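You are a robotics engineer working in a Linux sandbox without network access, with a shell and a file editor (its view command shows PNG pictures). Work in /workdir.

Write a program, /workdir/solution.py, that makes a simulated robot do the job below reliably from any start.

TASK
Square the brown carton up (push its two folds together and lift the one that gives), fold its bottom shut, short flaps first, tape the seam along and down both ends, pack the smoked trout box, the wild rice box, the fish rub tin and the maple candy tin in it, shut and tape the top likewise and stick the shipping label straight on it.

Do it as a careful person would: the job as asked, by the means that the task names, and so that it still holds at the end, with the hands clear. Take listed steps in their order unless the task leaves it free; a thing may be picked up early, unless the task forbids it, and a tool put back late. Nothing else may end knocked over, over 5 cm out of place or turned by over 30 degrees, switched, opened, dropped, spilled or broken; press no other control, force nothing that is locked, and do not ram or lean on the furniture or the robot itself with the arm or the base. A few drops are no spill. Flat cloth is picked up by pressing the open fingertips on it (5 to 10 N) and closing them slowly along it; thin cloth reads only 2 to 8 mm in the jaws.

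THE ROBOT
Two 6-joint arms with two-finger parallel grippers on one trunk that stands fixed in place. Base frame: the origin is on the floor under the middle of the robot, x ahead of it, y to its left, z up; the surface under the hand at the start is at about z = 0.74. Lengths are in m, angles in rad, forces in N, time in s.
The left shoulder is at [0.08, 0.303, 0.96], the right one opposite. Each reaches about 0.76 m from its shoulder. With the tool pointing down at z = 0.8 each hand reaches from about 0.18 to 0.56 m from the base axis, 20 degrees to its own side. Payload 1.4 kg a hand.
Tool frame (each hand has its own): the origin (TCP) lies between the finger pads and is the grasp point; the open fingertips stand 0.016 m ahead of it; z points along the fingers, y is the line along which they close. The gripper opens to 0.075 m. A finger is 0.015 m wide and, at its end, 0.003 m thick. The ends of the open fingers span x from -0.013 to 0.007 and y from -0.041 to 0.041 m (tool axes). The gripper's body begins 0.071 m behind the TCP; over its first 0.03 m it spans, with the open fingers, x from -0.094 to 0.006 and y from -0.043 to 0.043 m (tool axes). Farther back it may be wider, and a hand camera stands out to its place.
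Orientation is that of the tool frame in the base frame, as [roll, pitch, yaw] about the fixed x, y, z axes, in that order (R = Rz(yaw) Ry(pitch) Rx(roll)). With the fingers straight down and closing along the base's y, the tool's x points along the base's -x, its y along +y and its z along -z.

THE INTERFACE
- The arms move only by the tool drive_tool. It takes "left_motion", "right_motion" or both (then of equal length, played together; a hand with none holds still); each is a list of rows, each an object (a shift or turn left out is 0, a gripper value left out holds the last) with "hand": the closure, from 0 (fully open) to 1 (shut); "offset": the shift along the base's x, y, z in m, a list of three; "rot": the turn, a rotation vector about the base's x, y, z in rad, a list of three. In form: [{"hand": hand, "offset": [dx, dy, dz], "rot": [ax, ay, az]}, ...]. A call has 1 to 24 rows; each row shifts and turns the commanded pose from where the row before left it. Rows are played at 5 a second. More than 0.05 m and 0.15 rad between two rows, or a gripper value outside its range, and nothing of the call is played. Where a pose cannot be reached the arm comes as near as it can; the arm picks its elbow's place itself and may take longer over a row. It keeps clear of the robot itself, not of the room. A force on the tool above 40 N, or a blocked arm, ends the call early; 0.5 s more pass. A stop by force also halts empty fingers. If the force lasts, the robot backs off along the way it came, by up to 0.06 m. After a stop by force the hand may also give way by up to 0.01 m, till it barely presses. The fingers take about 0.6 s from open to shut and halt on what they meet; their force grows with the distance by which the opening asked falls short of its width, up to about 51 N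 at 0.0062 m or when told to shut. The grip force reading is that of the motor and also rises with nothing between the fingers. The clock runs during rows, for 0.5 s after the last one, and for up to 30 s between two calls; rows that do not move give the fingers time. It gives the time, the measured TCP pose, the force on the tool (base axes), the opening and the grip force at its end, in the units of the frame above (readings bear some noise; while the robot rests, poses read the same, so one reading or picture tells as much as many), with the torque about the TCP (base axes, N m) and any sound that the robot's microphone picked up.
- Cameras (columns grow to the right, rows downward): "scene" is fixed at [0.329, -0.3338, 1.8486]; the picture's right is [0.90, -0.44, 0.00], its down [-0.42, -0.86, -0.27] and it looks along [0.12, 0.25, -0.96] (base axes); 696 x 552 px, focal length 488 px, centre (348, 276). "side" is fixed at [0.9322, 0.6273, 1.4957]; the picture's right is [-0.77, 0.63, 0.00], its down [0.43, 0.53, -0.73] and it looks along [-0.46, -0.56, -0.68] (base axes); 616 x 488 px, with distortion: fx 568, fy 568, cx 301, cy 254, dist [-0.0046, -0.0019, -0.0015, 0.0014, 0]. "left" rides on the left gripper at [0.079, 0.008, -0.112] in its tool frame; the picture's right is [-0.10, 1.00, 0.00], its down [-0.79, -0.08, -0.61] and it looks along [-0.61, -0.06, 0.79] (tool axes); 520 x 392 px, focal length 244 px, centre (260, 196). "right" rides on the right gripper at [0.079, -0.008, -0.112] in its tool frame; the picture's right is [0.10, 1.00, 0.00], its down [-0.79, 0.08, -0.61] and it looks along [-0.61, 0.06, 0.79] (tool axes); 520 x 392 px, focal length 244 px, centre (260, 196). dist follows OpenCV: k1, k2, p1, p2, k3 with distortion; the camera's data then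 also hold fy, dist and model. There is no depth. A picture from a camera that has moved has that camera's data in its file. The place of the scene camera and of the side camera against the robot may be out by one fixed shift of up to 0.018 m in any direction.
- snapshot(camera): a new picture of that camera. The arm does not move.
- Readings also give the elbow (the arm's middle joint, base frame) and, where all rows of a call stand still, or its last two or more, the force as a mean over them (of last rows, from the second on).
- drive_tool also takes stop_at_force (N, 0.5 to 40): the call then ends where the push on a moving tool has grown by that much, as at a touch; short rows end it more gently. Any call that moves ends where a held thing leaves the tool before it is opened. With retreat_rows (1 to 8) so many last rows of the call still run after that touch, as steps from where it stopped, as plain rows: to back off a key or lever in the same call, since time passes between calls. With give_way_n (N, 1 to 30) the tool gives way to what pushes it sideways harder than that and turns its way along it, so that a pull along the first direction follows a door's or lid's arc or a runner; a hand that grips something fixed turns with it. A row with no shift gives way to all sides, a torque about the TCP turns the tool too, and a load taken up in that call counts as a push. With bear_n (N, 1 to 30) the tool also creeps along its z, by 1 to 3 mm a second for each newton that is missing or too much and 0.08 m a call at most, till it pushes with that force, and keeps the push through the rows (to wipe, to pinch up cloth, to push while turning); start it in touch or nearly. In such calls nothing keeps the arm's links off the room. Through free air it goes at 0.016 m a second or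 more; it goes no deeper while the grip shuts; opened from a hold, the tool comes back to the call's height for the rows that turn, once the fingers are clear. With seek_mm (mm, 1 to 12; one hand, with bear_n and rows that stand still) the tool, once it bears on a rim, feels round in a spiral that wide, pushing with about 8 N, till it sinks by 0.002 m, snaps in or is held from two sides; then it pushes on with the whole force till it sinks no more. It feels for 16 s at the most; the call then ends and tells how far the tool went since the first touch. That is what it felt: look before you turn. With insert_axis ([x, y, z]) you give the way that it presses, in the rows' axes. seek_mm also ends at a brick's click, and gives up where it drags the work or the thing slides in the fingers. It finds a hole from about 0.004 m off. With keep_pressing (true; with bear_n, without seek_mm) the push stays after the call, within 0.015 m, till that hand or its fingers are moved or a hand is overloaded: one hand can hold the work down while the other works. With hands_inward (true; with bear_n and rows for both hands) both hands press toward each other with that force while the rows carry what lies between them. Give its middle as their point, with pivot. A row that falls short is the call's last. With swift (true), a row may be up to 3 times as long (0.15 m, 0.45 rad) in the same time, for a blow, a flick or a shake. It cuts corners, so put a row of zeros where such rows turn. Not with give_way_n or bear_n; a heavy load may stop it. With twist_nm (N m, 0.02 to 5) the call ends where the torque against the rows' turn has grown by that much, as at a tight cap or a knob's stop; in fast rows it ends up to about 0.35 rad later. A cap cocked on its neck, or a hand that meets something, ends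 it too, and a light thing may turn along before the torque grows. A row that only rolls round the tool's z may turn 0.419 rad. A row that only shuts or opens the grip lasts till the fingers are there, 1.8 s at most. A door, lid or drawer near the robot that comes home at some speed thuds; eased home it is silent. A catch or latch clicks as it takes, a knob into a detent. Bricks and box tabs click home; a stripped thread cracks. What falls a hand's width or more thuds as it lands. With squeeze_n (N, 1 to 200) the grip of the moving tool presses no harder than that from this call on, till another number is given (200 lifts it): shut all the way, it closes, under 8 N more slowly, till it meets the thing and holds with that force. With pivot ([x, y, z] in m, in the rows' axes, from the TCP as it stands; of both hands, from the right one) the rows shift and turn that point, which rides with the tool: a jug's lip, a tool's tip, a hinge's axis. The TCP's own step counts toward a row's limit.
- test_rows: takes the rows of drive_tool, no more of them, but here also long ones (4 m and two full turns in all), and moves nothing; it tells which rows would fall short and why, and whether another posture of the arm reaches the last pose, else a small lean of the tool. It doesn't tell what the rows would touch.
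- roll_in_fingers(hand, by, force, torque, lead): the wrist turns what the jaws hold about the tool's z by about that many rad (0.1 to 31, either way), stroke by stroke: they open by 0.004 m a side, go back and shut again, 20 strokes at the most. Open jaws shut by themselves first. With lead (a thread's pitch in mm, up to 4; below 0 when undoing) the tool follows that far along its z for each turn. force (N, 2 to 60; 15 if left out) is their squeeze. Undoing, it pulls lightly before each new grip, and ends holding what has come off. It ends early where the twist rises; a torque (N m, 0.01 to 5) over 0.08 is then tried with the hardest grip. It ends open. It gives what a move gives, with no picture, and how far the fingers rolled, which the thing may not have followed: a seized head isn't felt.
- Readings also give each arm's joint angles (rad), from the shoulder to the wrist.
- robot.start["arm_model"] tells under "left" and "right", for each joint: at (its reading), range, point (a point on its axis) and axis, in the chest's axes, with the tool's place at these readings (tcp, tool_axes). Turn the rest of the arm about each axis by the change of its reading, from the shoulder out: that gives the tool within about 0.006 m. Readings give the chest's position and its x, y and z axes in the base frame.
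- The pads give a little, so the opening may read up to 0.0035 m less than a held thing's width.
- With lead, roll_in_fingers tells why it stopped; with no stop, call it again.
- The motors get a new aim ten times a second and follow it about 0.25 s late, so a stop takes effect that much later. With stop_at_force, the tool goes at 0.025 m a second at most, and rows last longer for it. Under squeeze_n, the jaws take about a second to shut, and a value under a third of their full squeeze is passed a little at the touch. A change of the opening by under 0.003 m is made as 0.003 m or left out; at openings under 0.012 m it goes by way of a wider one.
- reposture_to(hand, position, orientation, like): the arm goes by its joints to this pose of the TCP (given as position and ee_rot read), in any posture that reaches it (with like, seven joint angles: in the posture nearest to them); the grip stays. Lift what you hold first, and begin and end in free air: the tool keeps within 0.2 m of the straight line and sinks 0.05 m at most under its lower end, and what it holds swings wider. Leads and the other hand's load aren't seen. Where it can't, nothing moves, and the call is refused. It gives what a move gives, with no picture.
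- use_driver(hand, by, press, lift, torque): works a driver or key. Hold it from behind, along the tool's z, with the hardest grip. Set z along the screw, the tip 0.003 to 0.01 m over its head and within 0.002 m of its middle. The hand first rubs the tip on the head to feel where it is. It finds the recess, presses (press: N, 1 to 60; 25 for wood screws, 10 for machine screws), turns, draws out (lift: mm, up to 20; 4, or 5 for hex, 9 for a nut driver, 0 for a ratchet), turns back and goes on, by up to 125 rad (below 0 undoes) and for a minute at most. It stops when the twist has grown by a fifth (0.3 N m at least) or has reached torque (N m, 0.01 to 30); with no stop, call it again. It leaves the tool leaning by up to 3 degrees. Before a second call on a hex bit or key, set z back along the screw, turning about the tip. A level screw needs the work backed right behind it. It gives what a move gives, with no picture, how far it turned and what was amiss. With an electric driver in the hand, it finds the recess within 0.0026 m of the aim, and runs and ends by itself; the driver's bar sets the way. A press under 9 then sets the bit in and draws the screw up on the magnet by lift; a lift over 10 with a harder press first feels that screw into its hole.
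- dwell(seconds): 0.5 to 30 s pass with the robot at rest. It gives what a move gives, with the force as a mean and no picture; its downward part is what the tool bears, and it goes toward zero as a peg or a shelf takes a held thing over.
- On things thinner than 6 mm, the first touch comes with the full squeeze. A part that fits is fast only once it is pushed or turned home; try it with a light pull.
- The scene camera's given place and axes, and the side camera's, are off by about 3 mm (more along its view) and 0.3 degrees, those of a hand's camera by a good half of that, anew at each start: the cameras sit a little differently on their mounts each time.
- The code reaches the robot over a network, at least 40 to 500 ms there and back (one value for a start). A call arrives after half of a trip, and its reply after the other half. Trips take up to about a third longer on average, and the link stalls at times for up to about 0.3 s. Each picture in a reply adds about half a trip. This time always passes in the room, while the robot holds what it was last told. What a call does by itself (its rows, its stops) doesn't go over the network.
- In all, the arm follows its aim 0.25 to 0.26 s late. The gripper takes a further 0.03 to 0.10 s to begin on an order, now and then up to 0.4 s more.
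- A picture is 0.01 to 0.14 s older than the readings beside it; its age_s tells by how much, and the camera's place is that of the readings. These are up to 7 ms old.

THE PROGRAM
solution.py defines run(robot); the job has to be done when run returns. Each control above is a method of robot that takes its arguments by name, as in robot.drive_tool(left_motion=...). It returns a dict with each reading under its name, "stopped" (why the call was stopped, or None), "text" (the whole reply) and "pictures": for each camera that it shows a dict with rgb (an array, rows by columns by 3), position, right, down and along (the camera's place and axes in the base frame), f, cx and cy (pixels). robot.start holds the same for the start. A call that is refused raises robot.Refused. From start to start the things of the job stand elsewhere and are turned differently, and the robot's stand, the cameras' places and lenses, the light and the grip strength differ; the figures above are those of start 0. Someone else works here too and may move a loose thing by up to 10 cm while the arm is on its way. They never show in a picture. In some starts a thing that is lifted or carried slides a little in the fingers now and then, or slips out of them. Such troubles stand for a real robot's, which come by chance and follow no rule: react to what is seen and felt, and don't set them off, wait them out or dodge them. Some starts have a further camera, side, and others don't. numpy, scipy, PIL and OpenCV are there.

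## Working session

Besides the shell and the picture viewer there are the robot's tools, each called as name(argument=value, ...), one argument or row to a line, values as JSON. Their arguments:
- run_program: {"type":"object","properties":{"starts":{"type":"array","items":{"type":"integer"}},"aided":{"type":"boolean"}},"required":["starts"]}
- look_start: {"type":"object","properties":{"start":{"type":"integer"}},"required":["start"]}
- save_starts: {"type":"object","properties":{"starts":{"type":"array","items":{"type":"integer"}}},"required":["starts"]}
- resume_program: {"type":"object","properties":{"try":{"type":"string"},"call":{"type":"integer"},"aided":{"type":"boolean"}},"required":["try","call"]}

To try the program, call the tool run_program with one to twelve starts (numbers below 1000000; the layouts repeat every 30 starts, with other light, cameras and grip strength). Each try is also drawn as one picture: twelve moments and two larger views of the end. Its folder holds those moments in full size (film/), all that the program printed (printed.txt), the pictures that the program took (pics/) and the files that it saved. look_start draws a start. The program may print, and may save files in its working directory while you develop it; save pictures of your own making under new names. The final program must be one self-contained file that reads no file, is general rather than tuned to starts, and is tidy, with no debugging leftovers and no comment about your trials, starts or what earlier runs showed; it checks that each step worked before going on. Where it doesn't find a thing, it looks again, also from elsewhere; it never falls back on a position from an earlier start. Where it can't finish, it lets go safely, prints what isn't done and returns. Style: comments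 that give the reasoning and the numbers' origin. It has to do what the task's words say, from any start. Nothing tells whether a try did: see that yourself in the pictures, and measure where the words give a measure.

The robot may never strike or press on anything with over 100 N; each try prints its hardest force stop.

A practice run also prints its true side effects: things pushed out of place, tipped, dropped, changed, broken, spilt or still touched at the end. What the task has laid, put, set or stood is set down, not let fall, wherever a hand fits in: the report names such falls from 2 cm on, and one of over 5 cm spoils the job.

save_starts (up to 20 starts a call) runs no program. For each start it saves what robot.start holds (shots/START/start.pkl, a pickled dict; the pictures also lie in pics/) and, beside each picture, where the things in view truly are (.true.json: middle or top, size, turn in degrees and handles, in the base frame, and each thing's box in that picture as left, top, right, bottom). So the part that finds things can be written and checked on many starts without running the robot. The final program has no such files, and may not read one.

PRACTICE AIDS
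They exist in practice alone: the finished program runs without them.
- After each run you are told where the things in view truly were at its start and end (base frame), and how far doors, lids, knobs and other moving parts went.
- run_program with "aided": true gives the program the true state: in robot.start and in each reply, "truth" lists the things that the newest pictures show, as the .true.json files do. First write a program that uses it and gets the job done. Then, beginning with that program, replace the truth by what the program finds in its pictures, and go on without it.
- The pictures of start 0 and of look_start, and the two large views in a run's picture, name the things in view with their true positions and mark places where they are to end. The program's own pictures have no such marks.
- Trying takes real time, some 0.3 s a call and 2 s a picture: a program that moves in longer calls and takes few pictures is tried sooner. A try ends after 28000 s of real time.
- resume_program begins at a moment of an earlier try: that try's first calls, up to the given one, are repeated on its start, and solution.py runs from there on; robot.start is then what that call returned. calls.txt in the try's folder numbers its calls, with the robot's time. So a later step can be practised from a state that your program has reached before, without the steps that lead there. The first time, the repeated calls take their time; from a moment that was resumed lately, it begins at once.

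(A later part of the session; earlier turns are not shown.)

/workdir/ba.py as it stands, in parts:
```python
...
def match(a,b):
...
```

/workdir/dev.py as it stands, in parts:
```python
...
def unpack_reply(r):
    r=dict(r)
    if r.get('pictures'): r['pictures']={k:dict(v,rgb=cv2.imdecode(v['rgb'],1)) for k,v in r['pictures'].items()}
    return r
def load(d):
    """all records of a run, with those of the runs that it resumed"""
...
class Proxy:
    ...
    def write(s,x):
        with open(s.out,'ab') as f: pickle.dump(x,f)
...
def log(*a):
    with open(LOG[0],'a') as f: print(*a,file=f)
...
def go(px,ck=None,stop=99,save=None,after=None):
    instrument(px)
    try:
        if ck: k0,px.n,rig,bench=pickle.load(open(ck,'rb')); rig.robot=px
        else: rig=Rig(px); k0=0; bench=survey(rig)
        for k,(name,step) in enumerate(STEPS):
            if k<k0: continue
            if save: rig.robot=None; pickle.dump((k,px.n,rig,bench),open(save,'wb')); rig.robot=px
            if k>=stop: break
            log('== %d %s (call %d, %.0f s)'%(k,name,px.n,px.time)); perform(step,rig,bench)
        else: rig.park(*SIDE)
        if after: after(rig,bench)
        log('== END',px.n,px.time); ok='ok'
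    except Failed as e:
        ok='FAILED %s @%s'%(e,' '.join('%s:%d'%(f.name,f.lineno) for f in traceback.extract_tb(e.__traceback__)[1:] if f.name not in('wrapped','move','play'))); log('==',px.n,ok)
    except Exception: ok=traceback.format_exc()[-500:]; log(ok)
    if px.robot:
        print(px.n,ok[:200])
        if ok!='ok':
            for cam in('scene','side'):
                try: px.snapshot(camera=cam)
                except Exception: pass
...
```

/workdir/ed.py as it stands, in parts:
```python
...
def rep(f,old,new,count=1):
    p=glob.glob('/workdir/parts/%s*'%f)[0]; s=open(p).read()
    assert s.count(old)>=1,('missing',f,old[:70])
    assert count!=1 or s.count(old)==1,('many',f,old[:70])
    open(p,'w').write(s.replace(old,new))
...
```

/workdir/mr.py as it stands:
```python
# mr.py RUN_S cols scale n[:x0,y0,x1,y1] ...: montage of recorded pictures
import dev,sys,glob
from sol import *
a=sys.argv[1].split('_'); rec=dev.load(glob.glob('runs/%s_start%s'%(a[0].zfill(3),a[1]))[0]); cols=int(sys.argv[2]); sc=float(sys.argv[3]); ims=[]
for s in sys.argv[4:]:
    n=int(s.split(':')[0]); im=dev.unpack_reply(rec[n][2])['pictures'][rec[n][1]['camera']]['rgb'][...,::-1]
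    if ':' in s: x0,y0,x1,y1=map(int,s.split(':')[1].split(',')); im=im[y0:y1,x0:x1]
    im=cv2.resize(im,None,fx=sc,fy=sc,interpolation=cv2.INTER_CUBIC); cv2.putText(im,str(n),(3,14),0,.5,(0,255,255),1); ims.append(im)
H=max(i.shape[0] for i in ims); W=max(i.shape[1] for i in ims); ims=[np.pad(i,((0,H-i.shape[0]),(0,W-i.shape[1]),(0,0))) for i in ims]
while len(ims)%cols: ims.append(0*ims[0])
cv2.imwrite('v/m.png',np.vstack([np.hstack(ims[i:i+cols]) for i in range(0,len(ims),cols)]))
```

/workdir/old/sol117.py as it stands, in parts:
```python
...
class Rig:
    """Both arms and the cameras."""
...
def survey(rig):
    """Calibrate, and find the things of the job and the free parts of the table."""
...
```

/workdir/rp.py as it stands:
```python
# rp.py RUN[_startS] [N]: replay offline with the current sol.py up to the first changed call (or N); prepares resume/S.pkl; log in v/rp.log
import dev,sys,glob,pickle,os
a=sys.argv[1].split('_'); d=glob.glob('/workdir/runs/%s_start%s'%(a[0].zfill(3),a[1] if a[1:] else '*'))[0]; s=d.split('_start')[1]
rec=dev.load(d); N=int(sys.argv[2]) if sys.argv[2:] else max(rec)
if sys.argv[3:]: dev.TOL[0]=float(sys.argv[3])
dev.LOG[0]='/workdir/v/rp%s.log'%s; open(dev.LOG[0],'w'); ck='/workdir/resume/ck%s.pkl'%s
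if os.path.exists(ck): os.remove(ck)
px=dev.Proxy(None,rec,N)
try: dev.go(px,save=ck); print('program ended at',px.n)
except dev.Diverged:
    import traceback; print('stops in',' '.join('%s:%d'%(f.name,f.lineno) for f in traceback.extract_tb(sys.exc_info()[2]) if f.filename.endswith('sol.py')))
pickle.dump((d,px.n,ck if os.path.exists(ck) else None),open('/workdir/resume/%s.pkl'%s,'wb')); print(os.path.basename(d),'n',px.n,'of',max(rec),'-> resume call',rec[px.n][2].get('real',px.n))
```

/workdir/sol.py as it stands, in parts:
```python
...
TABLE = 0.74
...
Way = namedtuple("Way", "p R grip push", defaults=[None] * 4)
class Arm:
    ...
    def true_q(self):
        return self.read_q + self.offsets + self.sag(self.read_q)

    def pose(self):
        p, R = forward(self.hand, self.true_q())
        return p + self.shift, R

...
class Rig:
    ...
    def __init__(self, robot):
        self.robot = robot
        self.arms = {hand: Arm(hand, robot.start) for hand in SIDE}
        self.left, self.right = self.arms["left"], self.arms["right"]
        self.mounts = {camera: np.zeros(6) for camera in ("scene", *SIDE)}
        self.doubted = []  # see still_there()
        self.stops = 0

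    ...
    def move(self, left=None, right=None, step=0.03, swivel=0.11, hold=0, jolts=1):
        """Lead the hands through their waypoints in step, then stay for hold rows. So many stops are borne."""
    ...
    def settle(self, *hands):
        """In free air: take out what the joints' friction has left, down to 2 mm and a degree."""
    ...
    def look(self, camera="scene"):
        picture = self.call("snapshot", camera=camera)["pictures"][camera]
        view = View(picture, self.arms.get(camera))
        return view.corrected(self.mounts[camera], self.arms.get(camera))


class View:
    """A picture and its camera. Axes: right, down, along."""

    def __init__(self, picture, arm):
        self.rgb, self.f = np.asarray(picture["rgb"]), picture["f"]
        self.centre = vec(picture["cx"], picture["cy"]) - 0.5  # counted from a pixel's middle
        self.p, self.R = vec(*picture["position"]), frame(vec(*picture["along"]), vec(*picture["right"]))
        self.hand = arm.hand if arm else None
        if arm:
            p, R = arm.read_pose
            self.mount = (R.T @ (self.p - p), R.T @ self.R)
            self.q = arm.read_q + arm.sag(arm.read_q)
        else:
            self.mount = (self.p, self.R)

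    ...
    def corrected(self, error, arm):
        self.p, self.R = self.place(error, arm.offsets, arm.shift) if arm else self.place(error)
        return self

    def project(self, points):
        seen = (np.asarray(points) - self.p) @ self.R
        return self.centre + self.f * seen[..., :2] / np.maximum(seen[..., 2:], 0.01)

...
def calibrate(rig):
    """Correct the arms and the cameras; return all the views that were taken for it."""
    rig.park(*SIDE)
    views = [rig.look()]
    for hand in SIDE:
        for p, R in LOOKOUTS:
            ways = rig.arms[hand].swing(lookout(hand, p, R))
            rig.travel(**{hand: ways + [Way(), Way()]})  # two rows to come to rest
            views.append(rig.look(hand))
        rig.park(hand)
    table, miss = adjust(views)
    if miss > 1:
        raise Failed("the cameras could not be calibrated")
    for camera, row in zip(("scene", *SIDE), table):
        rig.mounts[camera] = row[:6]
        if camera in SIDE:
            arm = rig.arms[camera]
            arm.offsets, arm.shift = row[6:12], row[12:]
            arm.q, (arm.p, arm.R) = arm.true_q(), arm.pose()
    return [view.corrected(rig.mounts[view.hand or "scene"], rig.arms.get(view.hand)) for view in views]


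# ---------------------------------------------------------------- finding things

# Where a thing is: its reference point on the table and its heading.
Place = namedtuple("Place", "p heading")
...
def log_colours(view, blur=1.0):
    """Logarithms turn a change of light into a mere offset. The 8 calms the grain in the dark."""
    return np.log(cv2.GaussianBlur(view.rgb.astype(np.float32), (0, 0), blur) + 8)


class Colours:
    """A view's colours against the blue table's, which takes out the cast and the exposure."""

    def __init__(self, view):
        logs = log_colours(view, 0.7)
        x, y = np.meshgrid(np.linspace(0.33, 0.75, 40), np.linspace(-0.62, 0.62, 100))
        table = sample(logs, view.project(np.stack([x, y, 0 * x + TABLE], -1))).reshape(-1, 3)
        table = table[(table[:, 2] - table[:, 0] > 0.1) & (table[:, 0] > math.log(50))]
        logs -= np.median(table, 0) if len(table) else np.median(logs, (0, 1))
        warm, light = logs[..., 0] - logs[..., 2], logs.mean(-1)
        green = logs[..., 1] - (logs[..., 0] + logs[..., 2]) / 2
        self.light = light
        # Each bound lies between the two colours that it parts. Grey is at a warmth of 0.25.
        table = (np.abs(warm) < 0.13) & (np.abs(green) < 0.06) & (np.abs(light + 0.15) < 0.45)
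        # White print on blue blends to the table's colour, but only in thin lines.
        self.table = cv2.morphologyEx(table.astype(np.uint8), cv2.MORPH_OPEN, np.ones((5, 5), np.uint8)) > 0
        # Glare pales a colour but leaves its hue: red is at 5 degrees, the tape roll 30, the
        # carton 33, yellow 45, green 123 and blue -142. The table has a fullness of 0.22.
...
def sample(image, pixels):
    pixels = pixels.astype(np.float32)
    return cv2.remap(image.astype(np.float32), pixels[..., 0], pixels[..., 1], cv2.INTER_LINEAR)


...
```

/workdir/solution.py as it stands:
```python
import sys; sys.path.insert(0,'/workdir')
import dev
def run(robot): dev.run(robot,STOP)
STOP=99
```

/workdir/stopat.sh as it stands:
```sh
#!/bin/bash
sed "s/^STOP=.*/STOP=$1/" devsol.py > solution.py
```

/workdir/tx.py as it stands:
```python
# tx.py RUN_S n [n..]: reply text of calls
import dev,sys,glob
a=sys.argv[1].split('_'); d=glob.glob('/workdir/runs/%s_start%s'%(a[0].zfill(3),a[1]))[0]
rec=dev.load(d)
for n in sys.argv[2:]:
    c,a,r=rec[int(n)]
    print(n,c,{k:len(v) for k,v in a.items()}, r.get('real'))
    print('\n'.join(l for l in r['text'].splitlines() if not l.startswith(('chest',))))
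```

```bash
cd /workdir; cat ed.py; cat > e9.py <<'E'
from ed import *
rep('40','''class Colours:
    """A view's colours against the blue table's, which takes out the cast and the exposure."""

    def __init__(self, view):
        logs = log_colours(view, 0.7)
        x, y = np.meshgrid(np.linspace(0.33, 0.75, 40), np.linspace(-0.62, 0.62, 100))
        table = sample(logs, view.project(np.stack([x, y, 0 * x + TABLE], -1))).reshape(-1, 3)
        table = table[(table[:, 2] - table[:, 0] > 0.1) & (table[:, 0] > math.log(50))]
        logs -= np.median(table, 0) if len(table) else np.median(logs, (0, 1))
''','''def table_samples(view, logs):
    """The colours at points spread over the table, without the black fingers and deep shadows."""
    x, y = np.meshgrid(np.linspace(0.33, 0.75, 40), np.linspace(-0.62, 0.62, 100))
    samples = sample(logs, view.project(np.stack([x, y, 0 * x + TABLE], -1))).reshape(-1, 3)
    return samples[samples.mean(1) > math.log(50)]


def blueness(logs):
    return logs[..., 2] - logs[..., 0]


def table_colour(views):
    """The table's colour in one camera: it fills over half of its own area, and is bluer than what lies on it."""
    samples = np.vstack([table_samples(view, log_colours(view)) for view in views])
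    return np.median(samples[np.abs(blueness(samples) - np.percentile(blueness(samples), 75)) < 0.1], 0)


class Colours:
    """A view's colours against the blue table's, which takes out the cast and the exposure."""

    def __init__(self, view):
        logs = log_colours(view, 0.7)
        table = table_samples(view, logs)
        table = table[np.abs(blueness(table) - blueness(view.table_colour)) < 0.1]
        logs -= np.median(table, 0) if len(table) > 50 else view.table_colour
''')
rep('20','''        self.doubted = []''','''        self.table_colours = {}
        self.doubted = []''')
rep('20','''        view = View(picture, self.arms.get(camera))
''','''        view = View(picture, self.arms.get(camera), self.table_colours.get(camera))
''')
rep('20','''    def __init__(self, picture, arm):
        self.rgb, self.f = np.asarray(picture["rgb"]), picture["f"]
''','''    def __init__(self, picture, arm, table_colour):
        self.rgb, self.f, self.table_colour = np.asarray(picture["rgb"]), picture["f"], table_colour
''')
rep('30','''            arm.q, (arm.p, arm.R) = arm.true_q(), arm.pose()
    return [view.corrected(rig.mounts[view.hand or "scene"], rig.arms.get(view.hand)) for view in views]
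''','''            arm.q, (arm.p, arm.R) = arm.true_q(), arm.pose()
        own = [view.corrected(row[:6], rig.arms.get(camera)) for view in views if (view.hand or "scene") == camera]
        rig.table_colours[camera] = table_colour(own)
        for view in own:
            view.table_colour = rig.table_colours[camera]
    return views
''')
E
./py e9.py; ./mk; grep -n "View(" parts/*
cat > t37.py <<'E'
import dev,sys,glob,pickle
from sol import *
for run in sys.argv[1:]:
  for d in sorted(glob.glob('runs/%s_start*'%run)):
    try: rec=dev.load(d)
    except Exception: continue
    o=d[5:]
    for cam in('scene','left','right'):
        ns=[n for n in rec if rec[n][0]=='snapshot' and rec[n][1]['camera']==cam]
        V=lambda n:View(dev.unpack_reply(rec[n][2])['pictures'][cam],None,None)
        tc=table_colour([V(n) for n in ns[:1 if cam=='scene' else 9]])
        r=[]; few=0
        for n in ns[::1 if cam!='scene' else 3]:
            v=V(n); t=table_samples(v,log_colours(v,.7)); t=t[np.abs(blueness(t)-blueness(tc))<.1]
            if len(t)>50: m=np.median(t,0); r.append((m.mean()-tc.mean(),blueness(m)-blueness(tc)))
            else: few+=1
        r=np.array(r)*100
        o+=' | %3d b%3d L%3d..%2d b%2d..%d f%d'%(np.exp(tc.mean()),100*blueness(tc),r[:,0].min(),r[:,0].max(),r[:,1].min(),r[:,1].max(),few)
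    print(o)
E
./py t37.py 117 115 113
```

```text
# edit helper: rep('file prefix', old, new)
import glob
def rep(f,old,new,count=1):
    p=glob.glob('/workdir/parts/%s*'%f)[0]; s=open(p).read()
    assert s.count(old)>=1,('missing',f,old[:70])
    assert count!=1 or s.count(old)==1,('many',f,old[:70])
    open(p,'w').write(s.replace(old,new))
def between(f,a,b,new):
    """replace from the start of a up to the start of b"""
    p=glob.glob('/workdir/parts/%s*'%f)[0]; s=open(p).read(); i=s.index(a); j=s.index(b,i) if b else len(s)
    open(p,'w').write(s[:i]+new+s[j:])
parts/20_motion.py:300:        view = View(picture, self.arms.get(camera), self.table_colours.get(camera))
117_start108 | 123 b -3 L  0.. 1 b 0..0 f0 | 127 b 14 L-17.. 8 b-3..1 f0 | 108 b 14 L-23..20 b-2..1 f0
117_start110 |  96 b 15 L -7.. 3 b 0..0 f0 | 119 b 22 L-27..14 b-3..0 f0 | 111 b 25 L-25..11 b-3..1 f4
117_start114 | 138 b 22 L -2.. 2 b 0..0 f0 | 117 b 30 L-22..10 b-2..0 f0 | 141 b 26 L-26..11 b-3..1 f4
117_start115 | 117 b 16 L -8.. 2 b 0..0 f0 | 131 b 26 L-26..12 b-2..0 f0 | 122 b 21 L-20..14 b-4..1 f4
117_start116 | 126 b 14 L -1.. 2 b 0..0 f0 | 138 b 18 L-26.. 9 b-1..0 f0 | 142 b 12 L-22..13 b-3..1 f4
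117_start117 | 137 b 29 L -2.. 1 b 0..0 f0 | 123 b 26 L-21.. 7 b-4..0 f0 | 125 b 24 L-27..21 b-4..1 f4
117_start128 | 110 b 19 L -6.. 0 b-1..0 f0 | 114 b 15 L-21..11 b-2..0 f0 | 110 b 18 L-24..11 b-2..1 f4
117_start130 | 127 b 13 L -1.. 3 b 0..0 f0 | 128 b 17 L-17..15 b-1..0 f0 | 135 b 15 L-24..14 b-3..1 f4
117_start139 | 104 b 15 L -2.. 1 b 0..0 f0 | 119 b  9 L-20..10 b-4..1 f0 | 118 b 11 L-31..11 b-2..1 f4
117_start141 | 111 b 23 L -1.. 2 b 0..0 f0 | 125 b 22 L-25.. 9 b-1..1 f0 | 147 b 21 L-30..10 b-4..1 f4
117_start142 | 125 b 20 L -7.. 1 b 0..0 f0 | 130 b 55 L-21..10 b-2..0 f0 | 129 b 31 L-29..15 b-2..1 f4
117_start149 | 132 b 25 L -2.. 1 b 0..0 f0 | 147 b 37 L-15..10 b-4..1 f0 | 150 b 23 L-24.. 9 b-2..2 f8
115_start100 | 129 b 16 L-15.. 1 b 0..0 f0 | 140 b 24 L-17.. 7 b-1..0 f0 | 137 b 14 L-19..14 b-2..2 f6
115_start101 | 142 b 10 L -3.. 1 b 0..0 f0 | 148 b 15 L-14..12 b-2..1 f0 | 129 b  9 L-20.. 9 b-1..2 f2
115_start102 | 139 b 32 L -3.. 1 b 0..0 f0 | 139 b 15 L-18.. 8 b-3..2 f0 | 139 b 16 L-18..11 b-4..2 f4
115_start105 | 123 b 20 L -2.. 3 b 0..0 f0 | 123 b 26 L-26..16 b-5..1 f0 | 140 b 20 L-29..12 b-3..2 f4
115_start106 | 113 b 14 L-11.. 1 b 0..0 f0 | 112 b 16 L-10.. 9 b-3..1 f0 | 127 b 21 L-20..13 b-5..0 f4
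115_start107 | 121 b 20 L -4.. 1 b 0..0 f0 | 120 b 14 L-16..14 b-2..0 f0 | 128 b 14 L-27..13 b-3..1 f4
115_start120 | 111 b 27 L -1.. 2 b 0..0 f0 | 115 b 23 L-28..11 b-1..0 f0 | 108 b 30 L-18..16 b-2..1 f4
115_start92 | 144 b 28 L -4.. 1 b 0..0 f0 | 121 b  4 L-24.. 8 b-2..1 f0 | 143 b 28 L-16.. 9 b-3..2 f4
115_start93 | 109 b 28 L -3.. 2 b 0..0 f0 | 108 b 24 L-18.. 9 b-2..0 f0 | 123 b 22 L-27..15 b-2..2 f4
115_start94 | 123 b 16 L -3.. 2 b 0..0 f0 | 123 b 26 L-20..14 b-2..2 f0 | 130 b 29 L-21..17 b-5..1 f4
115_start95 | 143 b 16 L  0.. 3 b 0..0 f0 | 138 b 14 L-25.. 6 b 0..0 f0 | 134 b 15 L-26..10 b-4..2 f4
115_start97 | 136 b 11 L -6.. 1 b 0..0 f0 | 131 b 22 L-23.. 7 b-3..0 f0 | 138 b 19 L-24..26 b-5..1 f4
113_start103 | 104 b 17 L -4.. 3 b-1..0 f0 | 118 b 15 L-18.. 6 b-2..1 f0 | 112 b 13 L-25.. 6 b-4..1 f4
113_start104 | 140 b 30 L -1.. 1 b 0..0 f0 | 150 b 24 L-21..17 b-3..2 f0 | 159 b 25 L-17.. 9 b-3..2 f4
113_start109 | 113 b 25 L -2.. 2 b 0..0 f0 | 120 b 25 L-24..10 b-3..1 f0 | 114 b 24 L-28..16 b-2..1 f4
113_start111 | 112 b 14 L -3.. 2 b 0..0 f0 | 118 b  7 L-20..12 b-1..1 f0 | 121 b  7 L-20..15 b-6..1 f4
113_start112 | 137 b 17 L -3.. 2 b 0..0 f0 | 129 b 20 L-22.. 8 b-2..0 f0 | 115 b 12 L-32.. 6 b-2..1 f1
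113_start113 | 116 b 12 L -6.. 2 b 0..0 f0 | 123 b 18 L-17.. 8 b-2..1 f0 | 122 b 18 L-19..12 b-4..2 f4
113_start118 | 136 b 12 L -5.. 2 b 0..0 f0 | 141 b 17 L-15..10 b-1..2 f0 | 129 b 18 L-21.. 8 b-2..3 f4
113_start119 | 108 b 12 L -4.. 1 b 0..0 f0 | 118 b 28 L-25..11 b-3..1 f0 | 133 b 23 L-27..15 b-3..2 f4
113_start91 | 118 b 21 L -3.. 4 b 0..0 f0 | 128 b 34 L-23.. 9 b-2..0 f0 | 150 b 24 L-24..16 b-3..0 f4
113_start96 | 107 b 26 L -5.. 2 b 0..0 f0 | 117 b 30 L-12..10 b-2..1 f0 | 131 b 24 L-24..11 b-2..1 f4
113_start98 | 110 b  9 L -4.. 0 b 0..0 f0 | 132 b 20 L-19..16 b-3..0 f0 | 124 b  6 L-18..12 b-1..1 f4
113_start99 | 109 b 19 L -4.. 0 b 0..0 f0 | 127 b 21 L-25..16 b-1..0 f0 | 128 b 21 L-26..27 b-4..1 f4
```

```bash
cd /workdir; grep -n "Colours(\|log_colours(" parts/7* parts/8*; cat > cmp.py <<'E'
# cmp.py RUN_S...: replay with the current code and show the findings that differ from the run's own log
import sys,subprocess,re,glob
def lines(p):
    o={}
    for l in open(p):
        m=re.match(r'(\d+)  = (\S+) (.*)',l)
        if m:
            k=(int(m[1]),m[2]); i=0
            while k+(i,) in o: i+=1
            o[k+(i,)]=m[3].strip()
    return o
for a in sys.argv[1:]:
    r,s=a.split('_'); out=subprocess.run(['./py','rp.py',a,'99999' if 0 else str(max(__import__('dev').load('runs/%s_start%s'%(r,s)))),'9'],capture_output=True,text=True)
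    print(a,(out.stdout+out.stderr).strip()[-260:].replace('\n',' ; '))
    A,B=lines('runs/%s_start%s/log.txt'%(r,s)),lines('v/rp%s.log'%s); n=0
    for k in B:
        if k in A and A[k]!=B[k]:
            x,y=(list(map(float,re.findall(r'-?\d+\.?\d*',t.split(' T ')[0]))) for t in(A[k],B[k]))
            if len(x)!=len(y) or not x or max(abs(p-q)/(3 if abs(p)>1.01 or abs(q)>1.01 else .06) for p,q in zip(x,y))>1:
                n+=1
                if n<8: print('  ',k[:2],A[k][:95],'=>',B[k].split(' T ')[0][:60])
E
time (./py cmp.py 117_139 115_92 113_111 > v/c1.txt & ./py cmp.py 113_98 115_101 117_142 > v/c2.txt; wait); cat v/c1.txt v/c2.txt
```

```text
parts/80_tape.py:26:    logs = sample(log_colours(view), spokes)
parts/80_tape.py:185:    colours = sample(log_colours(view), view.project([[p + box.across * a for p in points]
parts/88_label.py:38:    colours = Colours(view)
117_139 stops in perform:2434 tape_bottom:2171 tape_seam:2157 use_gun:2111 lay_tape:2081 move:349 play:397 call:321 ; 117_start139 n 234 of 628 -> resume call 234
   (49, 'spot_good') 498,335 h2.6  maple T 502,335,759 y-58 t0 => 498,335 h-2.6  maple
   (70, 'spot_good') 498,335 h-6.0  maple T 502,335,759 y-58 t0 => 498,335 h6.8  maple
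   (81, 'spot_good') 396,300 h62.6  fish  T 399,301,759 y-64 t0 => 396,301 h58.5  fish 
   (83, 'posture_of') (0.039 396,300 h115.1) T 399,301,759 y-64 t0 => (0.039 394,300 h121.5)
   (88, 'spot_good') 395,300 h9.0  fish  T 399,301,759 y-64 t0 => 395,300 h2.2  fish 
   (88, 'spot_good') 498,335 h-4.1  maple T 502,335,759 y-58 t0 => 498,335 h6.0  maple
   (160, 'fit_carton') (416,48 h0.6 (2.19 -6.72 -2.03 1.72 -6) 0.925) T => (416,48 h0.8 (2.5 -7.19 -2.03 1.09 -6) 0.921) T
115_92 stops in perform:2434 clear_table:1481 set_goods_aside:1476 lay_flat:1430 park:450 travel:415 move:349 play:397 call:321 ; 115_start92 n 99 of 697 -> resume call 99
   (94, 'spot_good') 359,464 h3.0  fish  T 362,459,759 y95 t0 => 360,464 h7.1  fish 
   (97, 'share') still_there 0.318 => still_there 0.086
   (97, 'still_there') False => True
113_111 stops in perform:2434 lay_gun_ready:1388 move_gun:1377 take_gun:1311 park:450 travel:415 move:349 play:397 call:321 ; 113_start111 n 52 of 682 -> resume call 52
   (44, 'spot_good') 668,361 h-3.4  fish  T 673,361,759 y-155 t0 => 668,361 h1.9  fish 
   (50, 'share') still_there 0.130 => still_there 0.020
   (50, 'still_there') False => True
113_98 stops in perform:2434 lay_gun_ready:1388 move_gun:1377 take_gun:1311 park:450 travel:415 move:349 play:397 call:321 ; 113_start98 n 48 of 660 -> resume call 48
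   (43, 'spot_good') 540,140 h1.5  maple T 538,139,759 y142 t0 => 539,140 h9.4  maple
   (46, 'share') still_there 0.136 => still_there 0.017
   (46, 'still_there') False => True
115_101 stops in perform:2434 tape_bottom:2171 tape_seam:2157 use_gun:2111 lay_tape:2081 move:349 play:397 call:321 ; 115_start101 n 286 of 589 -> resume call 286
   (43, 'spot_good') 660,203 h21.0  fish  T 663,203,759 y-176 t0 => 661,203 h-3.0  fish 
   (60, 'spot_good') 661,203 h-3.0  fish  T 663,203,759 y-176 t0 => 661,203 h1.5  fish 
   (92, 'spot_good') 661,203 h13.1  fish  T 663,203,759 y-176 t0 => 661,203 h-3.0  fish 
   (92, 'spot_good') 591,55 h11.2  maple T 591,55,759 y-115 t0 => 591,55 h0.0  maple
   (109, 'spot_good') 567,62 h98.6  maple T 567,62,759 y-122 t0 => 567,62 h35.2  maple
   (113, 'spot_good') 661,203 h5.6  fish  T 663,203,759 y-176 t0 => 661,203 h-1.5  fish 
   (113, 'spot_good') 567,62 h-0.4  maple T 567,62,759 y-122 t0 => 567,62 h11.2  maple
117_142 stops in perform:2434 put_gun_back:2401 move_gun:1377 take_gun:1327 settle:431 move:349 play:397 call:321 ; 117_start142 n 634 of 656 -> resume call 634
   (43, 'spot_good') 475,521 h-3.0  fish  T 476,517,759 y-122 t0 => 475,521 h0.4  fish 
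   (303, 'contrast') 54 49 49 48 => 59 52 49 48
   (383, 'spot_good') 398,20 h0.4  wild  T 393,19,790 y1 t0 => 398,20 h0.8  wild 
   (598, 'spot_label') 385,-380 h0.4 right T 385,-380,815 y-90 t0 => 385,-380 h0.8 right
real	0m51.376s
user	1m11.826s
sys	0m3.465s
```

```bash
cd /workdir; ./st 117_149 11 | cut -c1-150; ./st 117_130 10 | cut -c1-150; cat parts/88*
```

```text
790 = fit_carton (450,-106 h3.3 () 0.728) T 
792 back:2377 R[0,1,1 r0 w74.9] G - 
793 back:2378 R[0,-6,1 r1 w74.9] G - 
794 back:2379 R[-2,1,-3 r1 w74.9] 
796 gun:1290 R[-1,2,-2 r1 w74.9] G 329,-327,769 y-69 t0 
797 = spot_gun 327,-326 h-68.6 T 329,-327,769 y-69 t0
798 gun:1305 R[1,0,1 r0 w55.1] G 329,-327,769 y-69 t0 
799 = share still_there 0.065
799 = still_there True 
800 reach:435 R[-1,1,1 r0 w55.1] 
801 gun:1308 R[-2,2,0 r0 w21.8] G 329,-327,769 y-69 t0 
802 gun:1312 R[-3,1,-1 r1 w21.8] G 325,-327,908 y-69 t0 
804 down:1337 R[3,2,2 r1] G 415,-151,777 y16 t117 heard: thud
807 down:1345 R[-10,-1,-5 r2] 
808 down:1345 R[-11,-1,-7 r2 w54.8] 
809 down:1346 R[-18,-1,-17 r5 w54.8] 
810 gun:1358 R[-16,-1,-16 r5 w54.8] G - 
811 = spot_gun None T -
812 find:993 R[0,1,2 r1 w74.9] 
813 = spot_gun None right T 415,-151,777 y16 t117
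814 find:993 R[-1,-2,2 r0 w74.9] 
815 = spot_gun None right T 415,-151,777 y16 t117
816 find:993 R[0,-1,3 r1 w74.9] 
817 = spot_gun None right T 415,-151,777 y16 t117
818 find:993 R[0,1,1 r1 w74.9] 
819 = spot_gun None right T 415,-151,777 y16 t117
820 find:993 R[0,-1,1 r1 w74.9] 
821 = spot_gun None right T -
822 find:995 R[0,0,2 r0 w74.9] 
== 822 FAILED the tape gun is nowhere to be seen @perform:2413 back:2380 move_gun:1359 find:997
616 label:2330 L[-4,-3,-3 r1 w74.7] R[1,-2,1 r0 w74.7] Lb 397,-430,815 y-128 t0 
617 = fit_carton (450,-110 h4.6 () 0.951) T 
619 = spot_label 395,-431 h-37.5 T 397,-430,815 y-128 t0
620 label:2284 R[0,-2,1 r0 w39.8] B[- 92 - 90] Lb 397,-430,815 y-128 t0 
623 = spot_label 398,-432 h-37.9 right T 397,-430,815 y-128 t0
624 label:2288 R[2,0,1 r0 w39.8] 
627 label:2291 R[4,-2,7 r2 w0.8] B[- 92 - 90] Lb 403,-433,828 y-129 t0 
629 label:2293 R[1,1,0 r0 w0.5] B[- 92 - 90] Lb 377,-413,813 y-128 t1 
631 label:2335 R[-2,1,-1 r1 w0.5] B[- 92 90 90] Lb 377,-413,813 y-128 t1 
632 = share still_there 0.004
632 = still_there True 
633 = share stick_label 0.000
634 label:2277 R[-2,0,0 r0 w0.5] Lb 377,-413,813 y-128 t1 
635 = spot_label 375,-414 h-38.6 T 377,-413,813 y-128 t1
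636 label:2284 R[0,1,2 r0 w39.5] B[- 92 - 90] Lb 377,-413,813 y-128 t1 
639 = spot_label 377,-414 h-38.2 right T 377,-413,813 y-128 t1
640 label:2288 R[-3,-2,-3 r1 w39.5] 
643 label:2291 R[4,4,2 r1] B[- 92 - 90] Lb 382,-421,814 y-136 t0 
644 label:2293 R[0,2,-1 r0] 
646 label:2335 R[1,1,0 r0] B[- 92 90 90] Lb 382,-421,814 y-136 t0 
647 = share still_there 0.004
647 = still_there True 
648 = share stick_label 0.000
649 label:2277 R[1,3,1 r0] Lb 382,-421,814 y-136 t0 
650 = spot_label 380,-422 h-46.1 T 382,-421,814 y-136 t0
651 label:2284 R[-1,1,2 r0 w40.0] B[- 92 - 90] Lb 382,-421,814 y-136 t0 
654 = spot_label 383,-423 h-46.1 right T 382,-421,814 y-136 t0
655 label:2288 R[0,-1,2 r0 w40.0] 
656 label:2291 R[0,0,1 r0] B[- 92 - 90] Lb 387,-427,815 y-136 t0 
657 label:2293 R[0,0,-1 r1] 
659 label:2335 R[-2,0,-2 r0] B[- 92 90 90] Lb 387,-427,815 y-136 t0 
660 = share still_there 0.004
660 = still_there True 
661 = share stick_label 0.000
== 661 FAILED the shipping label did not come off its feeder @perform:2417 label:2344
# ---------------------------------------------------------------- the label

def label_tool(p, heading, dip):
    """Fingertips at p, one over the other, pointing along the heading; the camera is to their left."""
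    R = frame(turn(ahead(heading + 90), dip) @ ahead(heading), ahead(heading + 90))
    return Way(tip_at(p, R), R)


def take_label(rig, bench):
    """Pinch the end that stands 24 mm out of the feeder, as flatly as the arm can, and draw it off."""
    arm = rig.right
    for _ in range(3):
        rig.park("right")
        label = find(rig, "shipping label", spot_label, "right", [bench.label.p])
        along = ahead(label.heading)
        end = at_height(label.p, LABEL_HEIGHT) - along * 0.038
        dip = max(range(40, 71, 5), key=lambda dip: min(0.1, arm.margin(*label_tool(end, label.heading, dip)[:2])))
        p, R = label_tool(end, label.heading, dip)[:2]
        ready = p - R[:, 2] * 0.06
        rig.travel(right=arm.swing(arm.raised(ready + Z * 0.08, R, closure(0.04))) + [arm.raised(ready, R)])
        rig.settle("right")
        seen = spot_label(rig.look("right"))
        if not seen or norm(seen.p - label.p) < 0.012:
            rig.move(right=Way(p, R), step=0.012)
            rig.settle("right")
            # Its glue side sticks to the lower finger, so the hand rises as that finger comes in.
            rig.move(right=[Way(p + Z * up, R, grip)
                            for up, grip in ((0.004, 0.7), (0.008, 0.85), (0.012, 1))], hold=3)
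            rig.move(right=[arm.raised(p - along * back + Z * up, R)
                            for back, up in ((0.02, 0.025), (0.03, 0.06), (0.03, 0.14))], step=0.012)
            return
        rig.move(right=arm.rise(0.98))
    raise Failed("the shipping label could not be taken")


def paper_on(view, top):
    """The pixels over the carton's top that are pale, and not the colour of card or tape."""
    colours = Colours(view)
    window, mask = outline(view, top)
    over = np.zeros(colours.tan.shape, bool)
    over[window] = mask > 0.5
    return over & ~colours.tan & (colours.light > 0)


def is_labelled(view, bare, place, top):
    """The paper that is new since the top was bare has the label's size, and lies in line with the seam."""
    lid = put(shut(top), place)
    shape = [block(0.057, 0.038, top - TABLE, top - TABLE)]
    paper = cv2.morphologyEx(paper_on(view, lid).astype(np.uint8), cv2.MORPH_CLOSE, np.ones((7, 7), np.uint8)) > 0
    near_flap = place.p - ahead(place.heading) * 0.03
    label = fit_shape(view, np.where(paper, ~bare, -1), shape, lambda _: near_flap, range(0, 180, 15))
    return share(view, paper, put(shape, label)) > 0.8 and abs(wrap(label.heading - place.heading - 90, 180)) < 10


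def stick_label(rig, bench):
    """On the near flap, along the seam, as the leaflet shows it."""
    top, across = RIM_UPRIGHT + CARD, -0.034

    def see():
        bench.carton = see_shut(rig, bench.carton, top)
        return Box(bench.carton, top), put(shut(top), bench.carton)

    def held(along, up, dip=25):
        return label_tool(box.at(across, along, up), box.heading + 90, dip)

    rig.park(*SIDE)
    box, lid = see()
    bare = paper_on(rig.look(), lid)  # glare on the tape
    for _ in range(3):
        take_label(rig, bench)
        rig.travel(right=rig.right.swing(held(-0.1, 0.13, 35), held(-0.035, 0.09)))
        if not still_there(rig, shut(top), bench.carton):
            box, lid = see()
            rig.move(right=held(-0.035, 0.09))
        # It is too thin to be felt in the jaws. Hanging from them, it hides a tenth of the top.
        view = rig.look()
        if share(view, paper_on(view, lid) & ~bare, lid) > 0.03:
            break
    else:
        raise Failed("the shipping label did not come off its feeder")
    rig.settle("right")
    # Its free end lands first. The lower finger's rib keeps the held end 15 mm up.
    rig.move(right=[held(-0.03, 0.06), held(-0.035, 0.045), held(-0.04, 0.03), held(-0.043, 0.015)], step=0.008)
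    way_in = rig.left.swing(LEFT_WAITS) + fingertip_way_in(box)
    rig.move(left=way_in + [fingertip(box, across, 0.028, 0.03)], step=0.035)
    rig.settle("left")
    rig.move(left=[fingertip(box, across, 0.028, 0), fingertip(box, across, 0.028, 0, 8)], step=0.012)
    rig.move(right=Way(grip=closure(0.011)))
    rig.move(right=[held(-0.055, 0.014), held(-0.085, 0.016), held(-0.115, 0.03)], step=0.008)
    rig.travel(right=rig.right.rise(0.98))
    rig.park("right")
    for along in (0.003, -0.022, -0.045, 0.05):
        rig.move(left=[Way(push=ZERO), Way(rig.left.p + Z * 0.015), fingertip(box, across, along, 0.015),
                       fingertip(box, across, along, 0), fingertip(box, across, along, 0, 6)], step=0.015, hold=2)
    rig.move(left=[Way(push=ZERO)] + fingertip_way_in(box)[::-1], step=0.035)
    rig.park("left")
    if not is_labelled(rig.look(), bare, bench.carton, top):
        raise Failed("the shipping label is not straight on the carton")


def put_gun_back(rig, bench):
    """The carton now stands near where the gun lay, so it is first pushed to the left."""
    top = RIM_UPRIGHT + CARD
    rig.park(*SIDE)
    box = Box(see_shut(rig, bench.carton, top), TABLE + 0.05)
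    R = down(box.heading + 90, 30)
    way = max(solid[:, 1].max() for solid in put(GUN_PLAN, bench.gun_home)) + 0.05 + HALF_L - box.origin[1]

    def pusher(along, up=0.0):
        return Way(tip_at(box.at(0, -HALF_L - 0.012 + along, up), R), R, 0)

    if way > 0:
        rig.travel(right=rig.right.swing(pusher(-0.03, 0.16)) + [pusher(-0.03)])
        rig.move(right=pusher(way + 0.02), step=0.012)
        rig.move(right=[pusher(way - 0.02), rig.right.raised(*pusher(way - 0.04, 0.16)[:2])])
    move_gun(rig, bench, bench.gun_home)
```

```bash
cd /workdir; ./py tx.py 117_149 803 804 805 806 | grep -v "left_\|joint\|elbow\|chest" | cut -c1-220; ./lg 117_149 1 60 | grep -m2 "spot_gun"; ./py mr.py 117_149 2 1.0 797 811 813 815 && echo ok
```

```text
803 drive_tool {'right_motion': 15} 803
time: 1484.5
right_position: [0.484, -0.2284, 0.853]
right_ee_rot: [3.133, 0.32, 3.116]
right_contact_force: [1.9, -0.3, 1.2]
right_wrist_torque: [-0.05, 0.1, -0.04]
right_grip_width: 0.0
right_grasp_force: 38.9
heard: thud
stops so far: 1, the hardest at 40 N
stopped in row 14 (right hand): the held thing left the tool; the commanded pose is now the measured one
time: 1485.5
right_position: [0.4714, -0.2298, 0.8075]
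right_ee_rot: [3.14, 0.253, 3.122]
right_contact_force: [-1.8, -0.3, 1.8]
right_wrist_torque: [-0.02, 0.09, -0.04]
right_grip_width: 0.0
right_grasp_force: 38.5
stops so far: 1, the hardest at 40 N
805 drive_tool {'right_motion': 1} 805
time: 1486.2
right_position: [0.4673, -0.2343, 0.8041]
right_ee_rot: [-3.128, 0.234, 3.12]
right_contact_force: [-2.1, 0.8, 0.6]
right_wrist_torque: [0.05, -0.01, 0.03]
right_grip_width: 0.0
right_grasp_force: 38.2
stops so far: 1, the hardest at 40 N
806 drive_tool {'right_motion': 1} 806
time: 1487.0
right_position: [0.4706, -0.2318, 0.8044]
right_ee_rot: [3.14, 0.248, 3.117]
right_contact_force: [3.5, 0.7, 1.0]
right_wrist_torque: [-0.03, 0.02, 0.02]
right_grip_width: 0.0
right_grasp_force: 38.9
stops so far: 1, the hardest at 40 N
44 = spot_gun 435,-236 h0.0 T -
45 = spot_gun 435,-236 h-0.4 T -
ok
```

View /workdir/v/m.png

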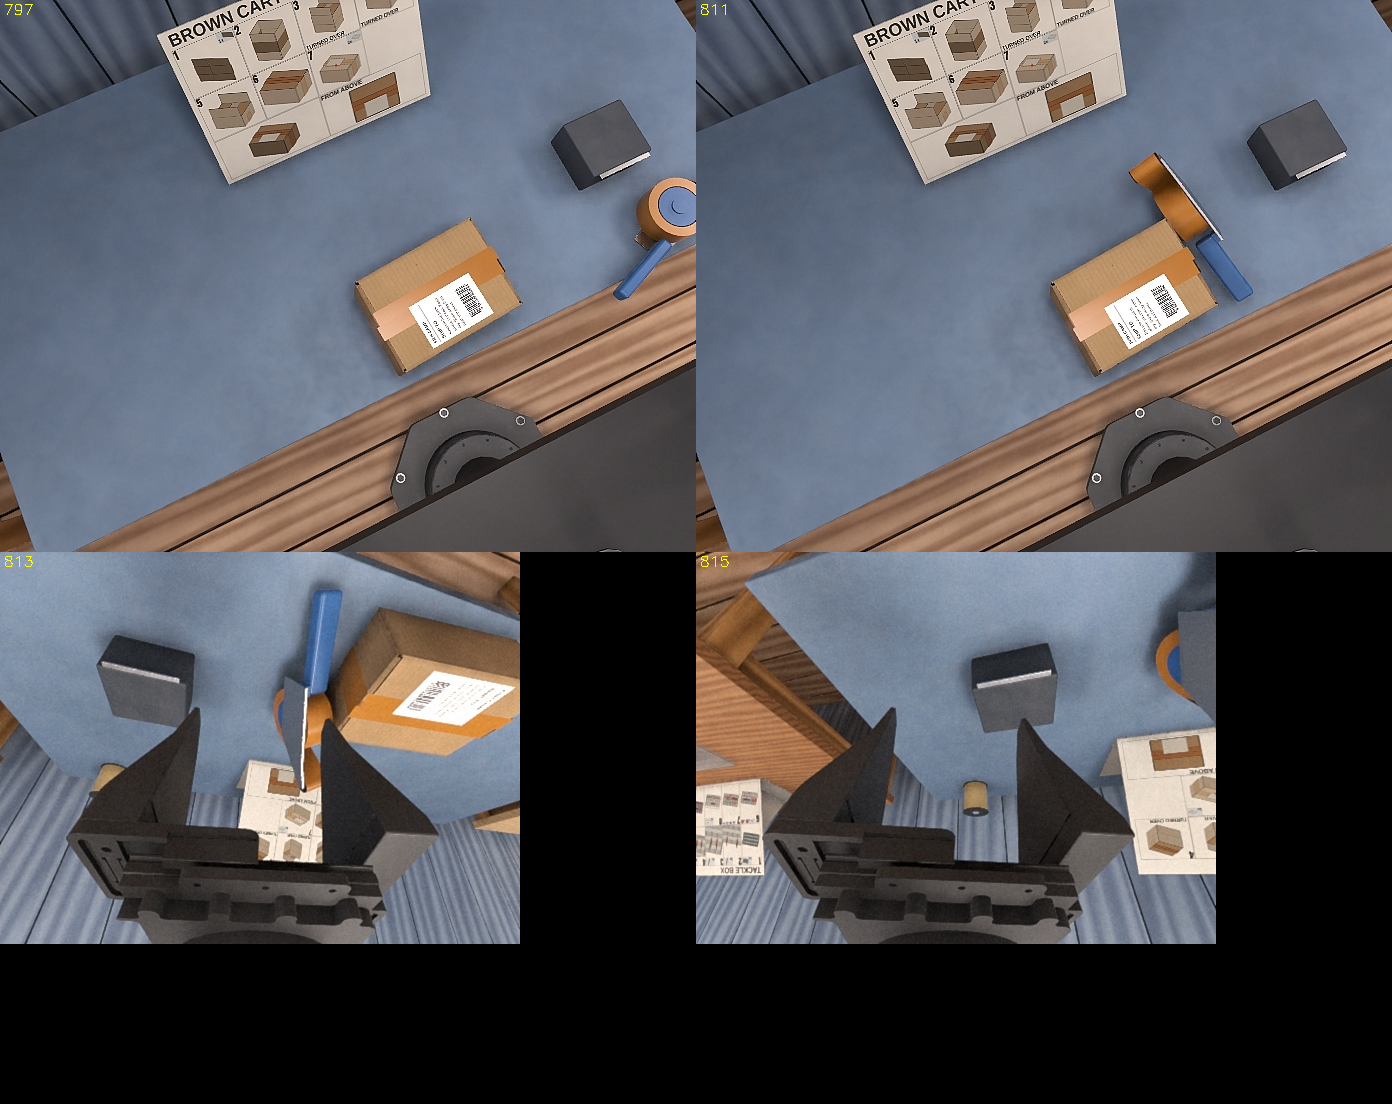

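```bash
cd /workdir; ./py tx.py 117_130 624 625 626 627 628 629 640 641 642 643 | grep "drive_tool\|right_pos\|right_ee\|right_grip\|stopped\|heard\|right_con" | cut -c1-160; ./py mr.py 117_130 3 1.0 623 639 654 619:60,100,580,492 635:60,100,580,492 650:60,100,580,492 && echo ok
```

```text
624 drive_tool {'right_motion': 5} 624
right_position: [0.3575, -0.4003, 0.8297]
right_ee_rot: [2.302, -0.004, 0.925]
right_contact_force: [-2.9, 1.5, 3.6]
right_grip_width: 0.0398
625 drive_tool {'right_motion': 1} 625
right_position: [0.3534, -0.4029, 0.8295]
right_ee_rot: [2.307, 0.009, 0.916]
right_contact_force: [2.6, 0.0, -4.2]
right_grip_width: 0.0398
626 drive_tool {'right_motion': 1} 626
right_position: [0.3547, -0.4012, 0.8288]
right_ee_rot: [2.301, 0.002, 0.916]
right_contact_force: [-0.2, -0.2, 3.0]
right_grip_width: 0.0398
627 drive_tool {'right_motion': 6} 627
right_position: [0.359, -0.4022, 0.8484]
right_ee_rot: [2.276, -0.002, 0.915]
right_contact_force: [0.9, -0.5, -2.5]
right_grip_width: 0.0008
628 drive_tool {'right_motion': 13} 628
right_position: [0.3304, -0.382, 0.8886]
right_ee_rot: [2.3, -0.004, 0.925]
right_contact_force: [-0.2, -1.5, -2.2]
right_grip_width: 0.0005
stopped in row 6 (right hand): the held thing left the tool; the commanded pose is now the measured one
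629 drive_tool {'left_motion': 8, 'right_motion': 8} 629
right_position: [0.3276, -0.3794, 0.9716]
right_ee_rot: [2.3, -0.002, 0.918]
right_contact_force: [-0.5, -1.5, -1.8]
right_grip_width: 0.0005
640 drive_tool {'right_motion': 5} 640
right_position: [0.3349, -0.3858, 0.8268]
right_ee_rot: [2.489, 0.002, 0.904]
right_contact_force: [-2.7, 1.4, 1.5]
right_grip_width: 0.0395
641 drive_tool {'right_motion': 1} 641
right_position: [0.3393, -0.3856, 0.8327]
right_ee_rot: [2.471, -0.004, 0.899]
right_contact_force: [0.3, -0.7, -1.7]
right_grip_width: 0.0395
642 drive_tool {'right_motion': 1} 642
right_position: [0.339, -0.3801, 0.8288]
right_ee_rot: [2.487, -0.009, 0.908]
right_contact_force: [-0.8, -1.0, 0.4]
right_grip_width: 0.0395
643 drive_tool {'right_motion': 6} 643
right_position: [0.3421, -0.3798, 0.8451]
right_ee_rot: [2.472, -0.019, 0.907]
right_contact_force: [1.3, 0.0, -1.9]
right_grip_width: 0.0
ok
```

View /workdir/v/m.png

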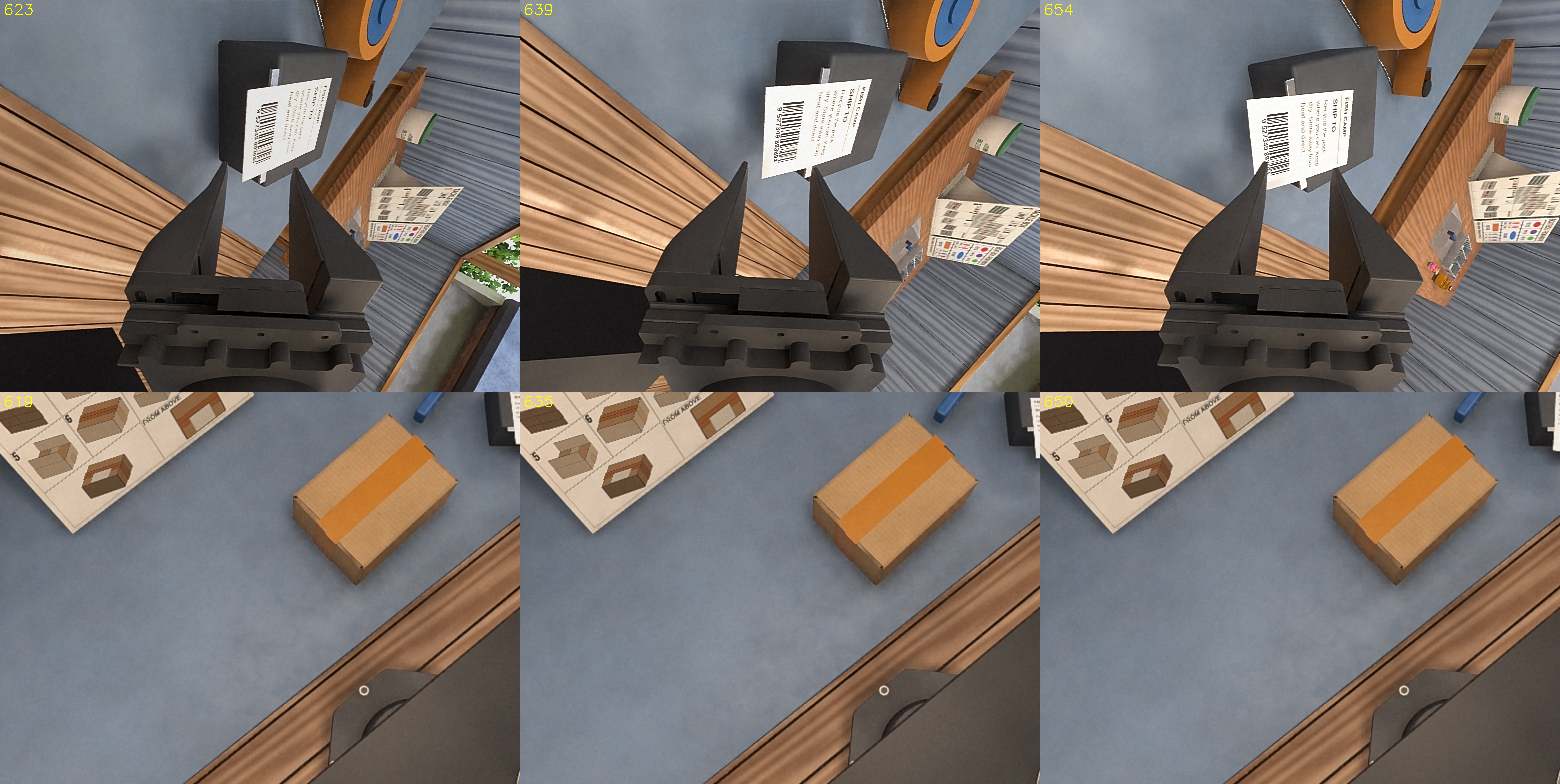

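```bash
cd /workdir; cat > e9.py <<'E'
from ed import *
rep('88','''            rig.move(right=Way(p, R), step=0.012)
            rig.settle("right")
''','''            # A steep lower finger would land on the label's end, so it comes down short of it.
            rig.move(right=[Way(p - along * 0.015, R), Way(p, R)], step=0.012)
            rig.settle("right")
''')
E
./py e9.py; ./mk; cat rpo.sh; ./py rp.py 117_130 639 9; ./stopat.sh 11
```

```text
#!/bin/bash
# rpo.sh OLD_SOL RUN_S N : checkpoint made with the old code, then checked with the present one from there
cp $1 sol.py; ./py rp.py $2 $3 9; ./mk
./py - <<P
import dev,pickle,sys,traceback
s='$2'.split('_')[1]; d,n,ck=pickle.load(open('/workdir/resume/%s.pkl'%s,'rb')); dev.TOL[0]=9; dev.LOG[0]='/workdir/v/rp%s.log'%s
px=dev.Proxy(None,dev.load(d),n)
try: dev.go(px,ck); print('program ended at',px.n)
except dev.Diverged: print('new code stops at',px.n,'in',' '.join('%s:%d'%(f.name,f.lineno) for f in traceback.extract_tb(sys.exc_info()[2]) if f.filename.endswith('sol.py')))
P
stops in perform:2435 lay_gun_ready:1388 move_gun:1377 take_gun:1328 still_there:1029 look:455 call:321
117_start130 n 45 of 663 -> resume call 45
```

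```bash
cd /workdir; python3 - <<'E'
s=open('dev.py').read()
s=s.replace("""        else: rig=Rig(px); k0=0; bench=survey(rig)
""","""        else: rig=Rig(px); k0=0; bench=survey(rig)
        if hasattr(sol,'table_colour') and not hasattr(rig,'table_colours'):
            rec=px.rec; rig.table_colours={cam:table_colour([View(unpack_reply(rec[n][2])['pictures'][cam],None,None) for n in [n for n in sorted(rec) if rec[n][0]=='snapshot' and rec[n][1]['camera']==cam][:1 if cam=='scene' else 9]]) for cam in('scene','left','right')}
""")
open('dev.py','w').write(s)
E
./rpo.sh old/sol117.py 117_130 639; ./stopat.sh 11
```

```text
stops in perform:2417 stick_label:2334 take_label:2288 move:348 play:396 call:320
117_start130 n 639 of 663 -> resume call 639
new code stops at 639 in perform:2439 stick_label:2356 take_label:2310 move:349 play:397 call:321
```

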